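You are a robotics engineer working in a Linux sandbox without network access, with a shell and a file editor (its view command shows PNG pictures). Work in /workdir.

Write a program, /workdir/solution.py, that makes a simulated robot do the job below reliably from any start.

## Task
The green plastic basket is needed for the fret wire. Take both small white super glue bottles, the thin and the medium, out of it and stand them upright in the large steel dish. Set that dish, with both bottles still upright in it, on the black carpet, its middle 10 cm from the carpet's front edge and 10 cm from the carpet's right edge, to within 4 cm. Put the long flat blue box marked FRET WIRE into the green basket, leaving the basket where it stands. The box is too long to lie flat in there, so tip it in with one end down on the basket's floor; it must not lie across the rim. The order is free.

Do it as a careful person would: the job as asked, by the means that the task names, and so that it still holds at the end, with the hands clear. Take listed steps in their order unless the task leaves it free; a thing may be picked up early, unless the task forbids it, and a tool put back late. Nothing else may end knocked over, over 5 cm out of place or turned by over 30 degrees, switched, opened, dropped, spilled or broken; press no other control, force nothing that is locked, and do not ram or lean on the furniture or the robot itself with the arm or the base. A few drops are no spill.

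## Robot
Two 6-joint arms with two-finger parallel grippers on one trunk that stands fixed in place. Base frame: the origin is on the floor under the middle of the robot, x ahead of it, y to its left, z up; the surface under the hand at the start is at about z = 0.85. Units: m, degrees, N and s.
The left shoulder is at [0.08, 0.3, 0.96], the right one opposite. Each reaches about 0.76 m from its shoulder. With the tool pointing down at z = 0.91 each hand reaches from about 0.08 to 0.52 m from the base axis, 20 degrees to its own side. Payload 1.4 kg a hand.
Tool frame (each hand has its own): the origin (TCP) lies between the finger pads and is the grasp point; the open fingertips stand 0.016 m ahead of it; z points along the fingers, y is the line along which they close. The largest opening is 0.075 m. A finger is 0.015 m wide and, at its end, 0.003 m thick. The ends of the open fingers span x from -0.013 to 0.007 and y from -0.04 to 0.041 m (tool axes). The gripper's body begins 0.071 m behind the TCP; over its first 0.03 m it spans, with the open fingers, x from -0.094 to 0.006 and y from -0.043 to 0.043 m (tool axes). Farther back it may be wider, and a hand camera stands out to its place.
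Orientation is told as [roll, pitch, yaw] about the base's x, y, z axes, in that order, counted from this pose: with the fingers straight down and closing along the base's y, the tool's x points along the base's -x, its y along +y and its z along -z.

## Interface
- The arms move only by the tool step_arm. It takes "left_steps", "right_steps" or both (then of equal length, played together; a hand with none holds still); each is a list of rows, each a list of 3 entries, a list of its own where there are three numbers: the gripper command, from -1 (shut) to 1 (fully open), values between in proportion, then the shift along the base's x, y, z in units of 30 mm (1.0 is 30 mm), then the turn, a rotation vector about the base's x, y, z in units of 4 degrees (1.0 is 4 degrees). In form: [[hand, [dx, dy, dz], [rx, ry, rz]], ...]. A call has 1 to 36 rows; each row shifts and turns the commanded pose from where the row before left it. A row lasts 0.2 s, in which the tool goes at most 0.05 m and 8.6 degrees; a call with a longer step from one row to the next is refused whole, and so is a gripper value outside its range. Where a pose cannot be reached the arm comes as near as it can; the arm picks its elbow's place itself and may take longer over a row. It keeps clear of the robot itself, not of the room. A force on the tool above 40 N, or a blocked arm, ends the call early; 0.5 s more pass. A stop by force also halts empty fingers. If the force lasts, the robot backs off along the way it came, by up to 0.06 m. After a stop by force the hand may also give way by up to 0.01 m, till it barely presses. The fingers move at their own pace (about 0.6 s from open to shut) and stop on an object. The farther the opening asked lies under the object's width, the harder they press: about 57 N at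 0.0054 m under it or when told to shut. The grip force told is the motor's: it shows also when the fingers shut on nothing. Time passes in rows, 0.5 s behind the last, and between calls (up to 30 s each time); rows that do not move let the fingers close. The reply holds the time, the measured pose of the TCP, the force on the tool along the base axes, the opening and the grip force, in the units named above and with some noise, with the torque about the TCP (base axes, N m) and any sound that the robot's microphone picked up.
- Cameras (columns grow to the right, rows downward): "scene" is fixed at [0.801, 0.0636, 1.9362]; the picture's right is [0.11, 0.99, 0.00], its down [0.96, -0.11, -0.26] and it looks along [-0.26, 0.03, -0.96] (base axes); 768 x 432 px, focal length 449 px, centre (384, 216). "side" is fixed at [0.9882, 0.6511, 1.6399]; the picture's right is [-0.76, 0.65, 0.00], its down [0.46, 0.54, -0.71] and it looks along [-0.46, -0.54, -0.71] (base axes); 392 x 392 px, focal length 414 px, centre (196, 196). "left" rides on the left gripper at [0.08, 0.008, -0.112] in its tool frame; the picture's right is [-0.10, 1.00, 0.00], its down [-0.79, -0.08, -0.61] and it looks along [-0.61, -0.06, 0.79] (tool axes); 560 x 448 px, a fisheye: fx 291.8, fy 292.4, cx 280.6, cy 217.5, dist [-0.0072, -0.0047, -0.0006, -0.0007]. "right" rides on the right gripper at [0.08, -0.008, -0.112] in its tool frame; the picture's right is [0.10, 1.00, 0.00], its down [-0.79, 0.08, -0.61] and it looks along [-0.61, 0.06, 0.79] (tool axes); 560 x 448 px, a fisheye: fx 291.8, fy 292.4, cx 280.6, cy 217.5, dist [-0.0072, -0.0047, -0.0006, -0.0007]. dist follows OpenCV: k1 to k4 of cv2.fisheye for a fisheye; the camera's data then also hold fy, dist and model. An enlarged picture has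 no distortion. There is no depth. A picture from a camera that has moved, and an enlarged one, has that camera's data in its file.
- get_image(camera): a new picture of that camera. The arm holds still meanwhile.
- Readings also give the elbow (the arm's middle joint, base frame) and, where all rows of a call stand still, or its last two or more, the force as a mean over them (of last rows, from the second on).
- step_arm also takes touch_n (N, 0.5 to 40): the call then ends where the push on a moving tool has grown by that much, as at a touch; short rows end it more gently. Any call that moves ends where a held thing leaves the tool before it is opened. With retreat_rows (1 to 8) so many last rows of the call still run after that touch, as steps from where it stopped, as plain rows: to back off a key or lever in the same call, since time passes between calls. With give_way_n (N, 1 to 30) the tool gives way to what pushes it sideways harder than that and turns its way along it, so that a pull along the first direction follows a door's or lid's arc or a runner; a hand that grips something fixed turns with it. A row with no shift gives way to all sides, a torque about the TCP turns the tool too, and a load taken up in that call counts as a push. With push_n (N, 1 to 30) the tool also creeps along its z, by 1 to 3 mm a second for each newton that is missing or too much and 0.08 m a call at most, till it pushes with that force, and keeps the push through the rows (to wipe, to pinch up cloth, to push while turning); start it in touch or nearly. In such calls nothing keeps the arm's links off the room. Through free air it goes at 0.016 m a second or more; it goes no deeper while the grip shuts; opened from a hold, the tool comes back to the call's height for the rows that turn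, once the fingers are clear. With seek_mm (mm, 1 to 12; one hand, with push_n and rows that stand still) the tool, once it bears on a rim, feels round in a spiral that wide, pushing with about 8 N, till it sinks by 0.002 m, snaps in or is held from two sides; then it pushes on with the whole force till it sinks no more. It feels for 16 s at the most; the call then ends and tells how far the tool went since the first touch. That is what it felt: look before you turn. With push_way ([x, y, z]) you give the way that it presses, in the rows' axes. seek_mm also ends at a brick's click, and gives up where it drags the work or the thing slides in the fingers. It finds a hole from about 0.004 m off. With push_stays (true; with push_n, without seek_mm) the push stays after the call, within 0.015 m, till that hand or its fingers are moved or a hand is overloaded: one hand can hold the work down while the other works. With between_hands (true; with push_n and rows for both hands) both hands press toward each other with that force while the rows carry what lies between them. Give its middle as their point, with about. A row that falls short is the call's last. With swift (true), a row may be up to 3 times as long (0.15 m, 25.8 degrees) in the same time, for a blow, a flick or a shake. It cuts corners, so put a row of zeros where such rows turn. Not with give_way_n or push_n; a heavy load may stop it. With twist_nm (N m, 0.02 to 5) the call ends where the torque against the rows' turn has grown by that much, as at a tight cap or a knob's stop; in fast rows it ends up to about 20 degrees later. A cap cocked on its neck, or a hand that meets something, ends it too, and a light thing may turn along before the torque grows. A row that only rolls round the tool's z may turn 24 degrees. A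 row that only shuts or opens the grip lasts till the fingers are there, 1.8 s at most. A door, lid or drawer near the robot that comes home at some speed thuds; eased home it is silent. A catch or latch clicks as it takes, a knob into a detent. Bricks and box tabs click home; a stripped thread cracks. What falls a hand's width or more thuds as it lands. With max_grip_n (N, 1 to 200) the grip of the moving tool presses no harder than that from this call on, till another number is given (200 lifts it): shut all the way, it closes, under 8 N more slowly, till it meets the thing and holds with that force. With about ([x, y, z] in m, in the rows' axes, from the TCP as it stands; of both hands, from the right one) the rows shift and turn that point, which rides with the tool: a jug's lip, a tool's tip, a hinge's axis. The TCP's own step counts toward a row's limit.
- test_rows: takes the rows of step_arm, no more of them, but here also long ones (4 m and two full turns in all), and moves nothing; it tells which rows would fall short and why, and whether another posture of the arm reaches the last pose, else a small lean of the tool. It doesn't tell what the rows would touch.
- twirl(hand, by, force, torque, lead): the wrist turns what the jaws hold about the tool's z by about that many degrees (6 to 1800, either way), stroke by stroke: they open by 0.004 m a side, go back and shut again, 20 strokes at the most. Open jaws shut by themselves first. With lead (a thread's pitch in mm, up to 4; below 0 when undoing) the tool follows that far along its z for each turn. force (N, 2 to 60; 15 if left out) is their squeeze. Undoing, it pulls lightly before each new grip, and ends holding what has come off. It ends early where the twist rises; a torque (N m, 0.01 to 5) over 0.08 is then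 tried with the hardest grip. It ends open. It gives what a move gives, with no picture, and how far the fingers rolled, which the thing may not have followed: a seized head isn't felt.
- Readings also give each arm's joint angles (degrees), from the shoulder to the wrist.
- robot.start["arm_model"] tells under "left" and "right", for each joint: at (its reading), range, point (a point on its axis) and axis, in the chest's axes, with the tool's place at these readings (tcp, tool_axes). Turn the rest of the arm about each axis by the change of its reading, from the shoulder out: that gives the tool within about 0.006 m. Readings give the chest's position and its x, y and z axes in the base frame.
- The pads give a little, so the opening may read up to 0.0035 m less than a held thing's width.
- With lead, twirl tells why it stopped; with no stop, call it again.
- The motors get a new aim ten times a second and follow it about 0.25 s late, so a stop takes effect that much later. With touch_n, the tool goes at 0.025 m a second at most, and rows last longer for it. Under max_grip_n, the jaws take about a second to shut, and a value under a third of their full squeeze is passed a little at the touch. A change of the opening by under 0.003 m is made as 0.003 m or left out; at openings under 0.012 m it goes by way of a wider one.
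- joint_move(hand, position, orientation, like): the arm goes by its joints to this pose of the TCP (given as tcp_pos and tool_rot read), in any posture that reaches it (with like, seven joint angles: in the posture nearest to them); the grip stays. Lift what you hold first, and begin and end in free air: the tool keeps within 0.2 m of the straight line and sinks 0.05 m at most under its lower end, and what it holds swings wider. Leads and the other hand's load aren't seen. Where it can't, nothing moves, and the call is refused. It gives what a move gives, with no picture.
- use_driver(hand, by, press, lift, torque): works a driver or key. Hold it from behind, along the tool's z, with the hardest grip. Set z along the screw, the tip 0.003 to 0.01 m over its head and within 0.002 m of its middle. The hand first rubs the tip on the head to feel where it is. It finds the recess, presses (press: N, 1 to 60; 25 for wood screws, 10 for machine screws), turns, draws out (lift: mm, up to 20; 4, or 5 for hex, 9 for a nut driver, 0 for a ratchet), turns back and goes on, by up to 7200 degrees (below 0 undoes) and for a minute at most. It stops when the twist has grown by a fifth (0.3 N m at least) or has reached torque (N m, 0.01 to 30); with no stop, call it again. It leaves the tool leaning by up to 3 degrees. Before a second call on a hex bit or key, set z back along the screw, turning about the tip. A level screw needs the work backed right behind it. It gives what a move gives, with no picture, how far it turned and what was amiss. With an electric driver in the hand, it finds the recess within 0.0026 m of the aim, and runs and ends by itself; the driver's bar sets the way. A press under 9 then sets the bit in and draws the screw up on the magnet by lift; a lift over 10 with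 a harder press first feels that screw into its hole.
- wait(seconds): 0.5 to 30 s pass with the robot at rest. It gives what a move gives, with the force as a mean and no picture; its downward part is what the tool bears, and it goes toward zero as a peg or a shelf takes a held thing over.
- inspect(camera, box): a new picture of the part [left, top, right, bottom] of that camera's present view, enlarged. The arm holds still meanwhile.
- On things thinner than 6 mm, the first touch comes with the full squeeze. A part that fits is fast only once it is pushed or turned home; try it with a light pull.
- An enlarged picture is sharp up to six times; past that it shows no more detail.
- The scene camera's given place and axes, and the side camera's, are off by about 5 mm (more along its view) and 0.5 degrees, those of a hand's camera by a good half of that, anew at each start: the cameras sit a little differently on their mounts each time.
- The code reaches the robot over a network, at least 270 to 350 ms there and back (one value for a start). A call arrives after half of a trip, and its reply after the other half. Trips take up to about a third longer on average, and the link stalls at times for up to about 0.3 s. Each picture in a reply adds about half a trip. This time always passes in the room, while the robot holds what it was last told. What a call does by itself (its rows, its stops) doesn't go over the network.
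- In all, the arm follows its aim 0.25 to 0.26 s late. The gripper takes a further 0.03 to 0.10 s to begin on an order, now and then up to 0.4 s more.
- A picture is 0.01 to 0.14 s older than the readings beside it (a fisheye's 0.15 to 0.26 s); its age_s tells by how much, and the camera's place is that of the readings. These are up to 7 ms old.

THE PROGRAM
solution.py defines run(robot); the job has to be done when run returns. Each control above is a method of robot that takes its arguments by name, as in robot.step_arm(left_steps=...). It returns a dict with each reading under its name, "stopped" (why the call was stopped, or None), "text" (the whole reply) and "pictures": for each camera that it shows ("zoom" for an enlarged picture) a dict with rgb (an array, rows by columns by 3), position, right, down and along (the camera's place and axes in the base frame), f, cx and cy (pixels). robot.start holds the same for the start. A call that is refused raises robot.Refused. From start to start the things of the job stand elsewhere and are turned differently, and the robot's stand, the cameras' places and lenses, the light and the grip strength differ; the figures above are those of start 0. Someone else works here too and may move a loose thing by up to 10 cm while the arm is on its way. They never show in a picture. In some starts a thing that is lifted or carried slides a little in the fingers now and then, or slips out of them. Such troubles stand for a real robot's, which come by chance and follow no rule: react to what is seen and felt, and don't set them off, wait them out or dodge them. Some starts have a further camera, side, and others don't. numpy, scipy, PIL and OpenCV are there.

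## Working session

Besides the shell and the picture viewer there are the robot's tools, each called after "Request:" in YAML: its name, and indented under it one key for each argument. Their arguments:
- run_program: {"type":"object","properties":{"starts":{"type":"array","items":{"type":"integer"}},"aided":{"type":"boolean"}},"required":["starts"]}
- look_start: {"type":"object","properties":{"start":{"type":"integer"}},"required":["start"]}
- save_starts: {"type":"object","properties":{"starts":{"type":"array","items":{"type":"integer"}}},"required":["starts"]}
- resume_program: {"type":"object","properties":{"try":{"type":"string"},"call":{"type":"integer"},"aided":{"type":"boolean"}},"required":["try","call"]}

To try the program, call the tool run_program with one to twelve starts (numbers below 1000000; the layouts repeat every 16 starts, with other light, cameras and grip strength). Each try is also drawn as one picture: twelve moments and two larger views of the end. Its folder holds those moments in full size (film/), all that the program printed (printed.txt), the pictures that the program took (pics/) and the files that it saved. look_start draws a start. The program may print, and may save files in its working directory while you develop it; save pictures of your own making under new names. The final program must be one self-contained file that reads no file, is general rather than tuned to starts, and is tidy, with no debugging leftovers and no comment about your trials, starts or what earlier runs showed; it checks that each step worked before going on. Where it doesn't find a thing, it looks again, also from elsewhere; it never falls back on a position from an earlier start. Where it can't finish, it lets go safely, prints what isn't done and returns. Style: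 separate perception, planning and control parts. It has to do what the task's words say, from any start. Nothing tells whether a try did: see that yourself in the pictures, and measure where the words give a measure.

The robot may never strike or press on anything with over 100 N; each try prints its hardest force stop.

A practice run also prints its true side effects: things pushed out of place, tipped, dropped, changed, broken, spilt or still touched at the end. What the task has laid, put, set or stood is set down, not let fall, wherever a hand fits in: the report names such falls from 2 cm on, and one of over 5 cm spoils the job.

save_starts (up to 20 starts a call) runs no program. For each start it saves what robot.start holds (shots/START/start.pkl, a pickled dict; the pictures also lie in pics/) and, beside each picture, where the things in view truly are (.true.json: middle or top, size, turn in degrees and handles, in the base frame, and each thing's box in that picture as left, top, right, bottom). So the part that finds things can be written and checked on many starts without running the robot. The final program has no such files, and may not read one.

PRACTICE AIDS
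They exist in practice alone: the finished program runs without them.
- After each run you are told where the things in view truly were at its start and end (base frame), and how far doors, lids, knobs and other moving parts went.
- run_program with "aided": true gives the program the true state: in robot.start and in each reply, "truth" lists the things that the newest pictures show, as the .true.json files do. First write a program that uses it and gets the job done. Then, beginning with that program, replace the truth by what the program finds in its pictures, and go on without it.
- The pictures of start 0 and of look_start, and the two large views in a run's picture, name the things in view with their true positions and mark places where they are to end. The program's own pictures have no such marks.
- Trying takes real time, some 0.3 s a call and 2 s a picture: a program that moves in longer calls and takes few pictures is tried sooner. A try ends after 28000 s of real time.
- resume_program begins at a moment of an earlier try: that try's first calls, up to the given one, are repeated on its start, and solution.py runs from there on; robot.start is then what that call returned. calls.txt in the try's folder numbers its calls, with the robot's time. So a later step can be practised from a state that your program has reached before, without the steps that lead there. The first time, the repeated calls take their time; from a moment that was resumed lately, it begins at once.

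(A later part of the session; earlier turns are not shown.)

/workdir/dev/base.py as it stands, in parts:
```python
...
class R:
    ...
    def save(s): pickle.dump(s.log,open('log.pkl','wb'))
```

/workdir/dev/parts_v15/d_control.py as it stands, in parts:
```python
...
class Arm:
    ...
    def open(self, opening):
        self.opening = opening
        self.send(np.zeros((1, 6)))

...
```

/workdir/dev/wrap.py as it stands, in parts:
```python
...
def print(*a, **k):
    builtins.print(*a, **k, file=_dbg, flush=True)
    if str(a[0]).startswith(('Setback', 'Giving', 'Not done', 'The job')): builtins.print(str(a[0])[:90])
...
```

View /workdir/runs/053_start301/film.png

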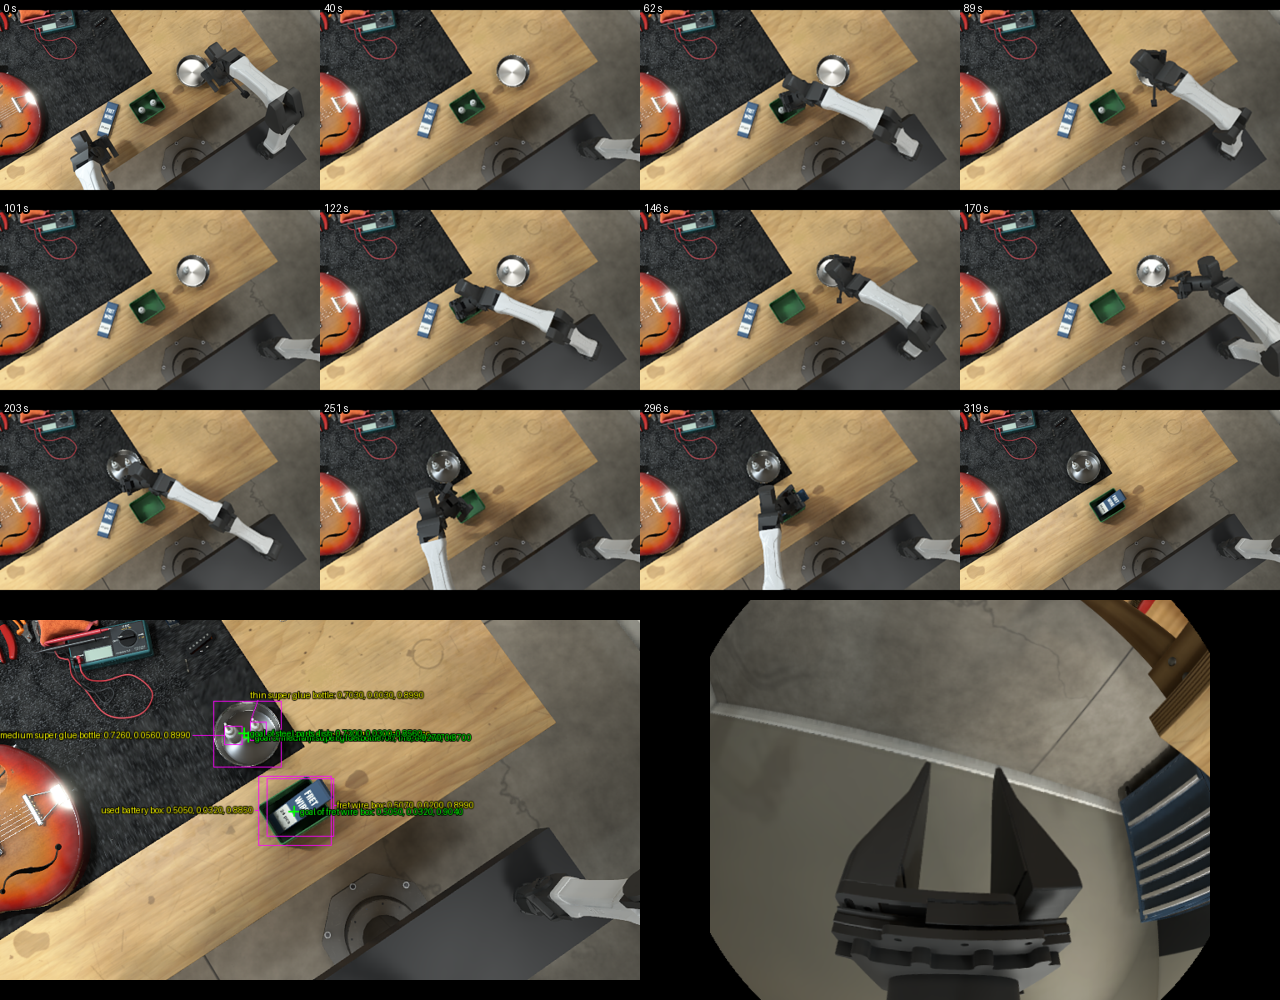

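Request:
run_program:
  starts: [311,312,313,314,315,316,317,318,319,320,321,322]
  aided: false

```text
start 311: the program ran to its end; ended at 302 s after 144 calls; force stops 0; side effects: none; picture: runs/056_start311/film.png
truly, at the start (base frame, m): thin super glue bottle middle [0.452, 0.011, 0.883], turned -90.0 degrees; parts dish top [0.511, -0.243, 0.864], turned 2.0 degrees; medium super glue bottle middle [0.452, -0.049, 0.883], turned -90.0 degrees; steel parts dish middle [0.511, -0.243, 0.871], turned 2.0 degrees; black bench carpet top [0.74, 0.1, 0.856], turned -90.0 degrees; fret wire box middle [0.388, 0.135, 0.857], turned -94.0 degrees; used battery box middle [0.452, -0.019, 0.885], turned -90.0 degrees; glue nozzle cap middle [0.452, -0.049, 0.938], turned -90.0 degrees; glue nozzle cap middle [0.452, 0.011, 0.94], turned -90.0 degrees
truly, at the end (base frame, m): thin super glue bottle middle [0.67, -0.047, 0.899], turned 156.0 degrees; parts dish top [0.68, -0.021, 0.87], turned -4.0 degrees; medium super glue bottle middle [0.698, -0.001, 0.899], turned 137.0 degrees; steel parts dish middle [0.68, -0.021, 0.877], turned -4.0 degrees; black bench carpet top [0.74, 0.1, 0.856], turned -90.0 degrees; fret wire box middle [0.452, -0.03, 0.899], turned 180.0 degrees; used battery box middle [0.452, -0.019, 0.885], turned -90.0 degrees
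truly, parts that move: multimeter dial turns from 0 (shut) to 180 (open) degrees: 0 at the start, 0 to 0 on the way, 0 at the end
The job is done.

start 312: the program ran to its end; ended at 397 s after 190 calls; force stops 0; side effects: none; picture: runs/056_start312/film.png
truly, at the start (base frame, m): thin super glue bottle middle [0.502, 0.16, 0.883], turned -90.0 degrees; parts dish top [0.55, -0.054, 0.864], turned 153.0 degrees; medium super glue bottle middle [0.502, 0.1, 0.883], turned -90.0 degrees; steel parts dish middle [0.55, -0.054, 0.871], turned 153.0 degrees; black bench carpet top [0.79, 0.3, 0.856], turned -90.0 degrees; fret wire box middle [0.439, 0.499, 0.857], turned -73.0 degrees; used battery box middle [0.502, 0.13, 0.885], turned -90.0 degrees; glue nozzle cap middle [0.502, 0.16, 0.94], turned -90.0 degrees; glue nozzle cap middle [0.502, 0.1, 0.938], turned -90.0 degrees
truly, at the end (base frame, m): thin super glue bottle middle [0.739, 0.178, 0.899], turned -15.0 degrees; parts dish top [0.723, 0.197, 0.87], turned 150.0 degrees; medium super glue bottle middle [0.714, 0.223, 0.899], turned -34.0 degrees; steel parts dish middle [0.723, 0.197, 0.877], turned 150.0 degrees; black bench carpet top [0.79, 0.3, 0.856], turned -90.0 degrees; fret wire box middle [0.502, 0.119, 0.899], turned 180.0 degrees; used battery box middle [0.502, 0.13, 0.885], turned -90.0 degrees
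truly, parts that move: multimeter dial turns from 0 (shut) to 180 (open) degrees: 0 at the start, 0 to 0 on the way, 0 at the end
The job is done.

start 313: the program ran to its end; ended at 310 s after 152 calls; force stops 0; side effects: none; picture: runs/056_start313/film.png
truly, at the start (base frame, m): thin super glue bottle middle [0.452, 0.068, 0.883], turned -90.0 degrees; parts dish top [0.477, -0.186, 0.864], turned 146.0 degrees; medium super glue bottle middle [0.452, 0.008, 0.883], turned -90.0 degrees; steel parts dish middle [0.477, -0.186, 0.871], turned 146.0 degrees; black bench carpet top [0.74, 0.3, 0.856], turned -90.0 degrees; fret wire box middle [0.401, 0.411, 0.857], turned -118.0 degrees; used battery box middle [0.452, 0.038, 0.885], turned -90.0 degrees; glue nozzle cap middle [0.452, 0.068, 0.94], turned -90.0 degrees; glue nozzle cap middle [0.452, 0.008, 0.938], turned -90.0 degrees
truly, at the end (base frame, m): thin super glue bottle middle [0.658, 0.165, 0.899], turned 157.0 degrees; parts dish top [0.68, 0.178, 0.87], turned 159.0 degrees; medium super glue bottle middle [0.701, 0.197, 0.899], turned 174.0 degrees; steel parts dish middle [0.68, 0.178, 0.877], turned 159.0 degrees; black bench carpet top [0.74, 0.3, 0.856], turned -90.0 degrees; fret wire box middle [0.451, 0.027, 0.899], turned 180.0 degrees; used battery box middle [0.452, 0.038, 0.885], turned -90.0 degrees
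truly, parts that move: multimeter dial turns from 0 (shut) to 180 (open) degrees: 0 at the start, 0 to 0 on the way, 0 at the end
The job is done.

start 314: the program ran to its end; ended at 974 s after 414 calls; force stops 0; side effects: none; picture: runs/056_start314/film.png
truly, at the start (base frame, m): thin super glue bottle middle [0.452, -0.064, 0.883], turned -90.0 degrees; parts dish top [0.492, -0.374, 0.864], turned -20.0 degrees; medium super glue bottle middle [0.452, -0.124, 0.883], turned -90.0 degrees; steel parts dish middle [0.492, -0.374, 0.871], turned -20.0 degrees; black bench carpet top [0.74, 0.3, 0.856], turned -90.0 degrees; fret wire box middle [0.536, 0.145, 0.857], turned 6.0 degrees; used battery box middle [0.452, -0.094, 0.885], turned -90.0 degrees; glue nozzle cap middle [0.452, -0.124, 0.938], turned -90.0 degrees; glue nozzle cap middle [0.452, -0.064, 0.94], turned -90.0 degrees
truly, at the end (base frame, m): thin super glue bottle middle [0.678, 0.217, 0.899], turned -150.0 degrees; parts dish top [0.688, 0.187, 0.87], turned -31.0 degrees; medium super glue bottle middle [0.689, 0.161, 0.899], turned -68.0 degrees; steel parts dish middle [0.688, 0.187, 0.877], turned -31.0 degrees; black bench carpet top [0.74, 0.3, 0.856], turned -90.0 degrees; fret wire box middle [0.454, -0.105, 0.899], turned 0.0 degrees; used battery box middle [0.452, -0.094, 0.885], turned -90.0 degrees
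truly, parts that move: multimeter dial turns from 0 (shut) to 180 (open) degrees: 0 at the start, 0 to 0 on the way, 0 at the end
Setback: the left arm stopped in row 4 (left hand): the held thing left the tool; the commanded pose is now the measured one.
Setback: the left arm stopped in row 5 (left hand): the held thing left the tool; the commanded pose is now the measured one.
The job is done.

start 315: the program ran to its end; ended at 320 s after 149 calls; force stops 0; side effects: none; picture: runs/056_start315/film.png
truly, at the start (base frame, m): thin super glue bottle middle [0.452, 0.101, 0.883], turned -90.0 degrees; parts dish top [0.513, -0.152, 0.864], turned -93.0 degrees; medium super glue bottle middle [0.452, 0.041, 0.883], turned -90.0 degrees; steel parts dish middle [0.513, -0.152, 0.871], turned -93.0 degrees; black bench carpet top [0.74, 0.3, 0.856], turned -90.0 degrees; fret wire box middle [0.489, 0.271, 0.857], turned -162.0 degrees; used battery box middle [0.452, 0.071, 0.885], turned -90.0 degrees; glue nozzle cap middle [0.452, 0.101, 0.94], turned -90.0 degrees; glue nozzle cap middle [0.452, 0.041, 0.938], turned -90.0 degrees
truly, at the end (base frame, m): thin super glue bottle middle [0.66, 0.171, 0.899], turned 170.0 degrees; parts dish top [0.678, 0.187, 0.87], turned -77.0 degrees; medium super glue bottle middle [0.699, 0.218, 0.899], turned -174.0 degrees; steel parts dish middle [0.678, 0.187, 0.877], turned -77.0 degrees; black bench carpet top [0.74, 0.3, 0.856], turned -90.0 degrees; fret wire box middle [0.451, 0.06, 0.899], turned 180.0 degrees; used battery box middle [0.452, 0.071, 0.885], turned -90.0 degrees
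truly, parts that move: multimeter dial turns from 0 (shut) to 180 (open) degrees: 0 at the start, 0 to 0 on the way, 0 at the end
The job is done.

start 316: the program ran to its end; ended at 410 s after 190 calls; force stops 0; side effects: none; picture: runs/056_start316/film.png
truly, at the start (base frame, m): thin super glue bottle middle [0.502, -0.021, 0.883], turned -90.0 degrees; parts dish top [0.532, -0.298, 0.864], turned -40.0 degrees; medium super glue bottle middle [0.502, -0.081, 0.883], turned -90.0 degrees; steel parts dish middle [0.532, -0.298, 0.871], turned -40.0 degrees; black bench carpet top [0.79, 0.3, 0.856], turned -90.0 degrees; fret wire box middle [0.475, 0.324, 0.857], turned 171.0 degrees; used battery box middle [0.502, -0.051, 0.885], turned -90.0 degrees; glue nozzle cap middle [0.502, -0.081, 0.938], turned -90.0 degrees; glue nozzle cap middle [0.502, -0.021, 0.94], turned -90.0 degrees
truly, at the end (base frame, m): thin super glue bottle middle [0.72, 0.174, 0.899], turned 174.0 degrees; parts dish top [0.74, 0.182, 0.87], turned -35.0 degrees; medium super glue bottle middle [0.756, 0.191, 0.899], turned 168.0 degrees; steel parts dish middle [0.74, 0.182, 0.877], turned -35.0 degrees; black bench carpet top [0.79, 0.3, 0.856], turned -90.0 degrees; fret wire box middle [0.502, -0.062, 0.899], turned 0.0 degrees; used battery box middle [0.502, -0.051, 0.885], turned -90.0 degrees
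truly, parts that move: multimeter dial turns from 0 (shut) to 180 (open) degrees: 0 at the start, 0 to 0 on the way, 0 at the end
The job is done.

start 317: the program ran to its end; ended at 320 s after 146 calls; force stops 0; side effects: none; picture: runs/056_start317/film.png
truly, at the start (base frame, m): thin super glue bottle middle [0.502, 0.064, 0.883], turned -90.0 degrees; parts dish top [0.526, -0.225, 0.864], turned -166.0 degrees; medium super glue bottle middle [0.502, 0.004, 0.883], turned -90.0 degrees; steel parts dish middle [0.526, -0.225, 0.871], turned -166.0 degrees; black bench carpet top [0.79, 0.15, 0.856], turned -90.0 degrees; fret wire box middle [0.553, 0.217, 0.857], turned -140.0 degrees; used battery box middle [0.502, 0.034, 0.885], turned -90.0 degrees; glue nozzle cap middle [0.502, 0.064, 0.94], turned -90.0 degrees; glue nozzle cap middle [0.502, 0.004, 0.938], turned -90.0 degrees
truly, at the end (base frame, m): thin super glue bottle middle [0.718, 0.005, 0.899], turned 177.0 degrees; parts dish top [0.715, 0.032, 0.87], turned -167.0 degrees; medium super glue bottle middle [0.721, 0.061, 0.899], turned 159.0 degrees; steel parts dish middle [0.715, 0.032, 0.877], turned -167.0 degrees; black bench carpet top [0.79, 0.15, 0.856], turned -90.0 degrees; fret wire box middle [0.502, 0.016, 0.899], turned -180.0 degrees; used battery box middle [0.505, 0.027, 0.885], turned -90.0 degrees
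truly, parts that move: multimeter dial turns from 0 (shut) to 180 (open) degrees: 0 at the start, 0 to 0 on the way, 0 at the end
The job is done.

start 318: the program ran to its end; ended at 415 s after 195 calls; force stops 0; side effects: none; picture: runs/056_start318/film.png
truly, at the start (base frame, m): thin super glue bottle middle [0.502, -0.077, 0.883], turned -90.0 degrees; parts dish top [0.536, -0.38, 0.864], turned 81.0 degrees; medium super glue bottle middle [0.502, -0.137, 0.883], turned -90.0 degrees; steel parts dish middle [0.536, -0.38, 0.871], turned 81.0 degrees; black bench carpet top [0.79, 0.3, 0.856], turned -90.0 degrees; fret wire box middle [0.453, 0.235, 0.857], turned 128.0 degrees; used battery box middle [0.502, -0.107, 0.885], turned -90.0 degrees; glue nozzle cap middle [0.502, -0.137, 0.938], turned -90.0 degrees; glue nozzle cap middle [0.502, -0.077, 0.94], turned -90.0 degrees
truly, at the end (base frame, m): thin super glue bottle middle [0.716, 0.211, 0.899], turned -164.0 degrees; parts dish top [0.724, 0.179, 0.87], turned 84.0 degrees; medium super glue bottle middle [0.734, 0.156, 0.899], turned -33.0 degrees; steel parts dish middle [0.724, 0.179, 0.877], turned 84.0 degrees; black bench carpet top [0.79, 0.3, 0.856], turned -90.0 degrees; fret wire box middle [0.501, -0.118, 0.899], turned 0.0 degrees; used battery box middle [0.502, -0.107, 0.885], turned -90.0 degrees
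truly, parts that move: multimeter dial turns from 0 (shut) to 180 (open) degrees: 0 at the start, 0 to 0 on the way, 0 at the end
The job is done.

start 319: the program ran to its end; ended at 410 s after 186 calls; force stops 0; side effects: none; picture: runs/056_start319/film.png
truly, at the start (base frame, m): thin super glue bottle middle [0.502, -0.007, 0.883], turned -90.0 degrees; parts dish top [0.57, -0.24, 0.864], turned 162.0 degrees; medium super glue bottle middle [0.502, -0.067, 0.883], turned -90.0 degrees; steel parts dish middle [0.57, -0.24, 0.871], turned 162.0 degrees; black bench carpet top [0.79, 0.3, 0.856], turned -90.0 degrees; fret wire box middle [0.448, 0.27, 0.857], turned -122.0 degrees; used battery box middle [0.502, -0.037, 0.885], turned -90.0 degrees; glue nozzle cap middle [0.502, -0.067, 0.938], turned -90.0 degrees; glue nozzle cap middle [0.502, -0.007, 0.94], turned -90.0 degrees
truly, at the end (base frame, m): thin super glue bottle middle [0.706, 0.183, 0.899], turned 147.0 degrees; parts dish top [0.725, 0.185, 0.87], turned 163.0 degrees; medium super glue bottle middle [0.744, 0.21, 0.899], turned -156.0 degrees; steel parts dish middle [0.725, 0.185, 0.877], turned 163.0 degrees; black bench carpet top [0.79, 0.3, 0.856], turned -90.0 degrees; fret wire box middle [0.497, -0.05, 0.899], turned -178.0 degrees; used battery box middle [0.497, -0.039, 0.885], turned -88.0 degrees
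truly, parts that move: multimeter dial turns from 0 (shut) to 180 (open) degrees: 0 at the start, 0 to 0 on the way, 0 at the end
The job is done.

start 320: the program ran to its end; ended at 378 s after 183 calls; force stops 0; side effects: none; picture: runs/056_start320/film.png
truly, at the start (base frame, m): thin super glue bottle middle [0.502, 0.14, 0.883], turned -90.0 degrees; parts dish top [0.523, -0.156, 0.864], turned 4.0 degrees; medium super glue bottle middle [0.502, 0.08, 0.883], turned -90.0 degrees; steel parts dish middle [0.523, -0.156, 0.871], turned 4.0 degrees; black bench carpet top [0.79, 0.3, 0.856], turned -90.0 degrees; fret wire box middle [0.486, 0.401, 0.857], turned 96.0 degrees; used battery box middle [0.502, 0.11, 0.885], turned -90.0 degrees; glue nozzle cap middle [0.502, 0.14, 0.94], turned -90.0 degrees; glue nozzle cap middle [0.502, 0.08, 0.938], turned -90.0 degrees
truly, at the end (base frame, m): thin super glue bottle middle [0.729, 0.211, 0.899], turned -87.0 degrees; parts dish top [0.729, 0.182, 0.87], turned 2.0 degrees; medium super glue bottle middle [0.732, 0.15, 0.899], turned -12.0 degrees; steel parts dish middle [0.729, 0.182, 0.877], turned 2.0 degrees; black bench carpet top [0.79, 0.3, 0.856], turned -90.0 degrees; fret wire box middle [0.502, 0.099, 0.899], turned 0.0 degrees; used battery box middle [0.502, 0.11, 0.885], turned -90.0 degrees
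truly, parts that move: multimeter dial turns from 0 (shut) to 180 (open) degrees: 0 at the start, 0 to 0 on the way, 0 at the end
The job is done.

start 321: the program ran to its end; ended at 608 s after 263 calls; force stops 0; side effects: none; picture: runs/056_start321/film.png
truly, at the start (base frame, m): thin super glue bottle middle [0.502, -0.008, 0.883], turned -90.0 degrees; parts dish top [0.565, -0.23, 0.864], turned -26.0 degrees; medium super glue bottle middle [0.502, -0.068, 0.883], turned -90.0 degrees; steel parts dish middle [0.565, -0.23, 0.871], turned -26.0 degrees; black bench carpet top [0.79, 0.3, 0.856], turned -90.0 degrees; fret wire box middle [0.467, 0.331, 0.857], turned 121.0 degrees; used battery box middle [0.502, -0.038, 0.885], turned -90.0 degrees; glue nozzle cap middle [0.502, -0.068, 0.938], turned -90.0 degrees; glue nozzle cap middle [0.502, -0.008, 0.94], turned -90.0 degrees
truly, at the end (base frame, m): thin super glue bottle middle [0.741, 0.164, 0.899], turned -96.0 degrees; parts dish top [0.736, 0.181, 0.87], turned -17.0 degrees; medium super glue bottle middle [0.743, 0.205, 0.899], turned -165.0 degrees; steel parts dish middle [0.736, 0.181, 0.877], turned -17.0 degrees; black bench carpet top [0.79, 0.3, 0.856], turned -90.0 degrees; fret wire box middle [0.527, -0.04, 0.908], turned 91.0 degrees; used battery box middle [0.506, -0.037, 0.885], turned -89.0 degrees
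truly, parts that move: multimeter dial turns from 0 (shut) to 180 (open) degrees: 0 at the start, 0 to 0 on the way, 0 at the end
Setback: the right arm stopped in row 8 (right hand): the held thing left the tool; the commanded pose is now the measured one.
Setback: the box has slid in the fingers.
The job is done.

start 322: the program ran to its end; ended at 429 s after 191 calls; force stops 0; side effects: none; picture: runs/056_start322/film.png
truly, at the start (base frame, m): thin super glue bottle middle [0.502, 0.019, 0.883], turned -90.0 degrees; parts dish top [0.521, -0.212, 0.864], turned 84.0 degrees; medium super glue bottle middle [0.502, -0.041, 0.883], turned -90.0 degrees; steel parts dish middle [0.521, -0.212, 0.871], turned 84.0 degrees; black bench carpet top [0.79, 0.25, 0.856], turned -90.0 degrees; fret wire box middle [0.428, 0.27, 0.857], turned 156.0 degrees; used battery box middle [0.502, -0.011, 0.885], turned -90.0 degrees; glue nozzle cap middle [0.502, -0.041, 0.938], turned -90.0 degrees; glue nozzle cap middle [0.502, 0.019, 0.94], turned -90.0 degrees
truly, at the end (base frame, m): thin super glue bottle middle [0.723, 0.158, 0.899], turned -63.0 degrees; parts dish top [0.725, 0.129, 0.87], turned 90.0 degrees; medium super glue bottle middle [0.73, 0.097, 0.899], turned -16.0 degrees; steel parts dish middle [0.725, 0.129, 0.877], turned 90.0 degrees; black bench carpet top [0.79, 0.25, 0.856], turned -90.0 degrees; fret wire box middle [0.502, -0.022, 0.899], turned 0.0 degrees; used battery box middle [0.502, -0.011, 0.885], turned -90.0 degrees
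truly, parts that move: multimeter dial turns from 0 (shut) to 180 (open) degrees: 0 at the start, 0 to 0 on the way, 0 at the end
The job is done.
```

```bash
cd /workdir && cmp solution.py dev/sol_056.py && cmp solution.py runs/056_start322/solution.py && echo same && grep -nE "truth|pickle|imwrite|np\.save|np\.load|debug|[^.f] open\(" solution.py; sed -n 1,30p solution.py; python -m pyflakes solution.py 2>&1 | head
python - <<'EOF'
import numpy as np
d={311:((.68,-.021),(.74,.1),(.452,-.019),(.452,-.019)),312:((.723,.197),(.79,.3),(.502,.13),(.502,.13)),313:((.68,.178),(.74,.3),(.452,.038),(.452,.038)),314:((.688,.187),(.74,.3),(.452,-.094),(.452,-.094)),315:((.678,.187),(.74,.3),(.452,.071),(.452,.071)),316:((.74,.182),(.79,.3),(.502,-.051),(.502,-.051)),317:((.715,.032),(.79,.15),(.502,.034),(.505,.027)),318:((.724,.179),(.79,.3),(.502,-.107),(.502,-.107)),319:((.725,.185),(.79,.3),(.502,-.037),(.497,-.039)),320:((.729,.182),(.79,.3),(.502,.11),(.502,.11)),321:((.736,.181),(.79,.3),(.502,-.038),(.506,-.037)),322:((.725,.129),(.79,.25),(.502,-.011),(.502,-.011))}
for k,(a,c,b0,b1) in d.items(): print(k,'dish off %.0f mm'%(1e3*np.hypot(*(np.array(a)-np.array(c)+(.06,.12)))),'basket %.0f mm'%(1e3*np.hypot(*(np.array(b0)-b1))))
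EOF
```

```text
same
"""Move two glue bottles from a basket into a dish, set the dish on the carpet and
tip the fret wire box into the basket.

The file has five parts: geometry, perception, planning, control and the job itself.
Lengths are in metres and angles in radians unless a name says otherwise.
"""
from contextlib import suppress
from copy import copy
from dataclasses import dataclass, replace
from itertools import permutations
from typing import Callable

import cv2
import numpy as np
from scipy import ndimage
from scipy.spatial.transform import Rotation

# ======================================================================================
# Geometry: poses and the shapes of the things and of the hand
# ======================================================================================

BENCH_Z = 0.85
CARPET_THICKNESS = 0.006
GOAL_FROM_EDGES = 0.10
UP = np.array([0.0, 0.0, 1.0])
TOOL_DOWN = np.diag([-1.0, 1.0, -1.0])
FULL_OPENING = 0.075
DEG = np.pi / 180
X, Y, Z = 0, 1, 2

python3.13: No module named pyflakes
311 dish off 1 mm basket 0 mm
312 dish off 18 mm basket 0 mm
313 dish off 2 mm basket 0 mm
314 dish off 11 mm basket 0 mm
315 dish off 7 mm basket 0 mm
316 dish off 10 mm basket 0 mm
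317 dish off 15 mm basket 8 mm
318 dish off 6 mm basket 0 mm
319 dish off 7 mm basket 5 mm
320 dish off 2 mm basket 0 mm
321 dish off 6 mm basket 4 mm
322 dish off 5 mm basket 0 mm
```

View /workdir/runs/056_start314/film.png

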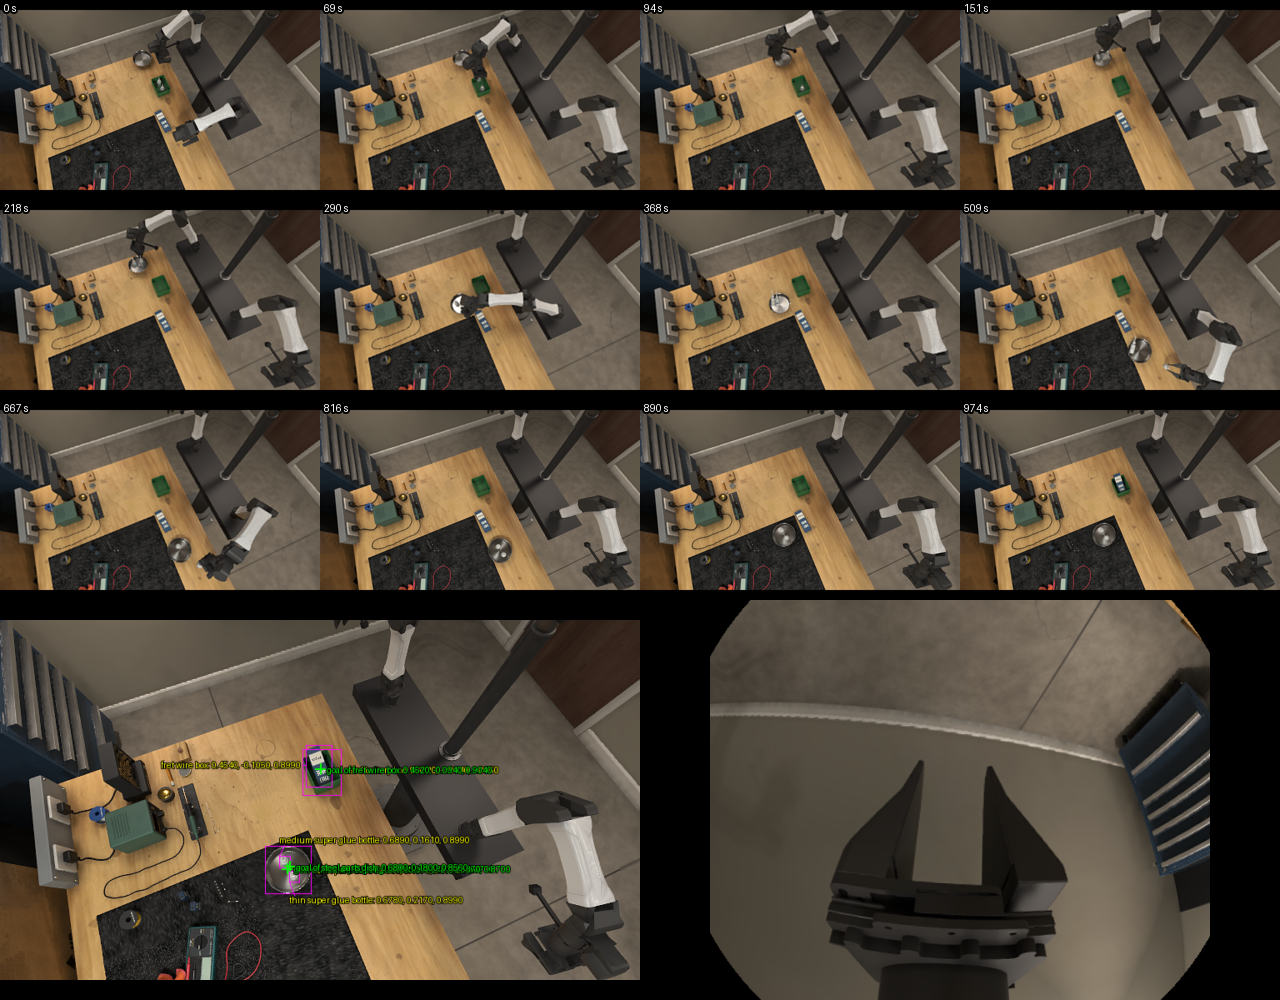

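View /workdir/runs/056_start321/film.png

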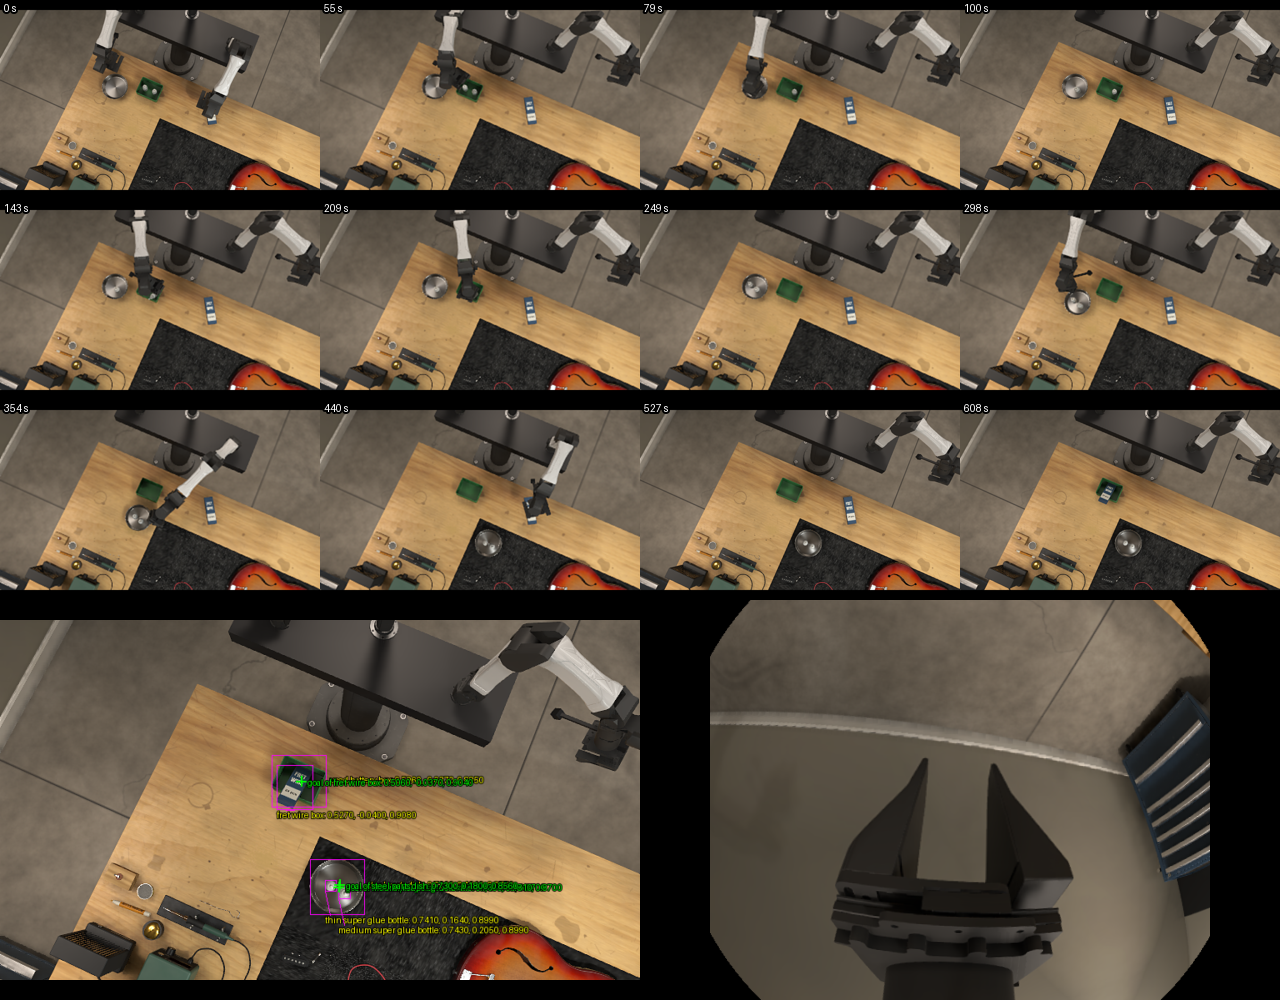

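```bash
cd /workdir && python - <<'EOF'
from PIL import Image, ImageDraw
import glob, os
rows=[]
for run,k in (('056_start314',2),('056_start321',1)):
    fs=sorted(os.path.basename(f)[:-4] for f in glob.glob(f'runs/{run}/pics/*.png'))
    rows.append([(run,fs[i+k]) for i,f in enumerate(fs) if f.endswith('scene') and not f.startswith('000') and i+k<len(fs)])
items=rows[0]+rows[1]; n=7
M=Image.new('RGB',(n*220,-(-len(items)//n)*220))
for i,(run,f) in enumerate(items):
    im=Image.open(f'runs/{run}/pics/{f}.png').convert('RGB').resize((220,220)); ImageDraw.Draw(im).text((4,4),run[-3:]+' '+f,fill=(255,255,0)); M.paste(im,((i%n)*220,(i//n)*220))
M.save('/tmp/mfin.png')
EOF
```

```text
(no output)
```

View /tmp/mfin.png

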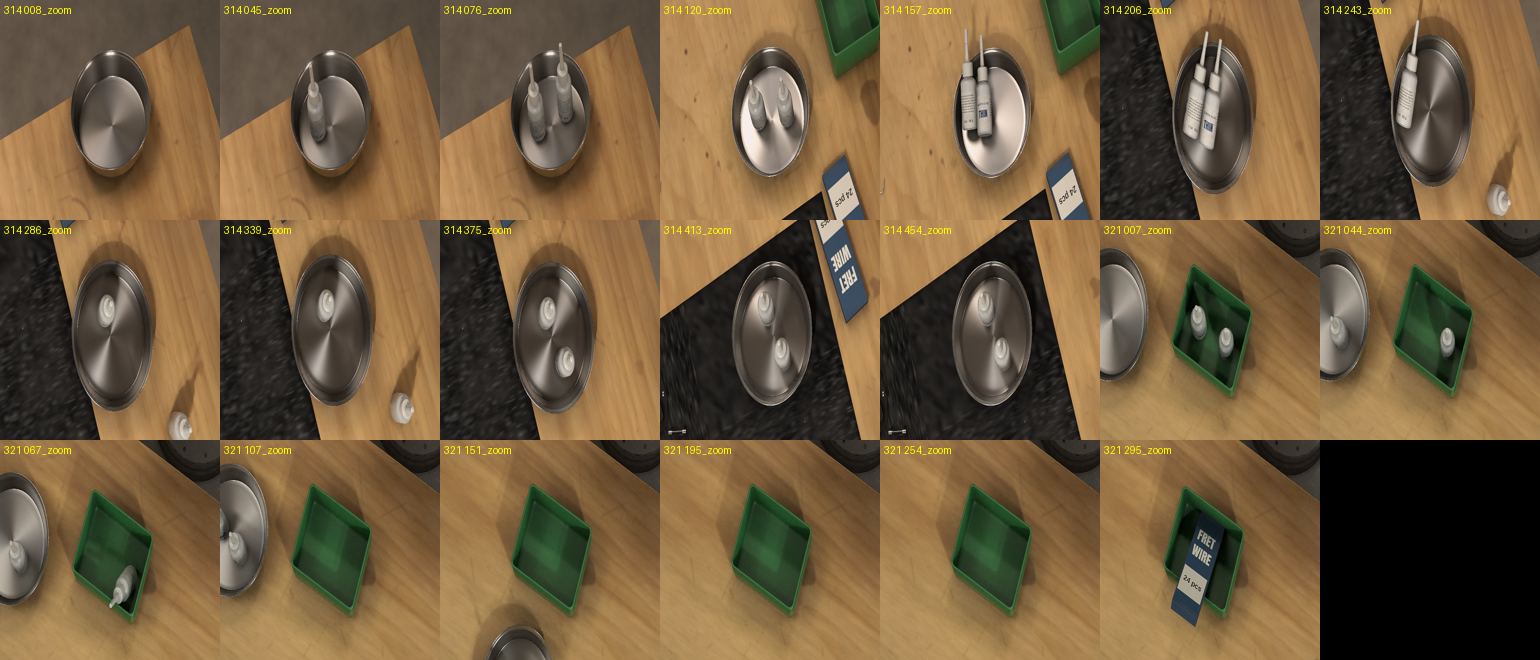

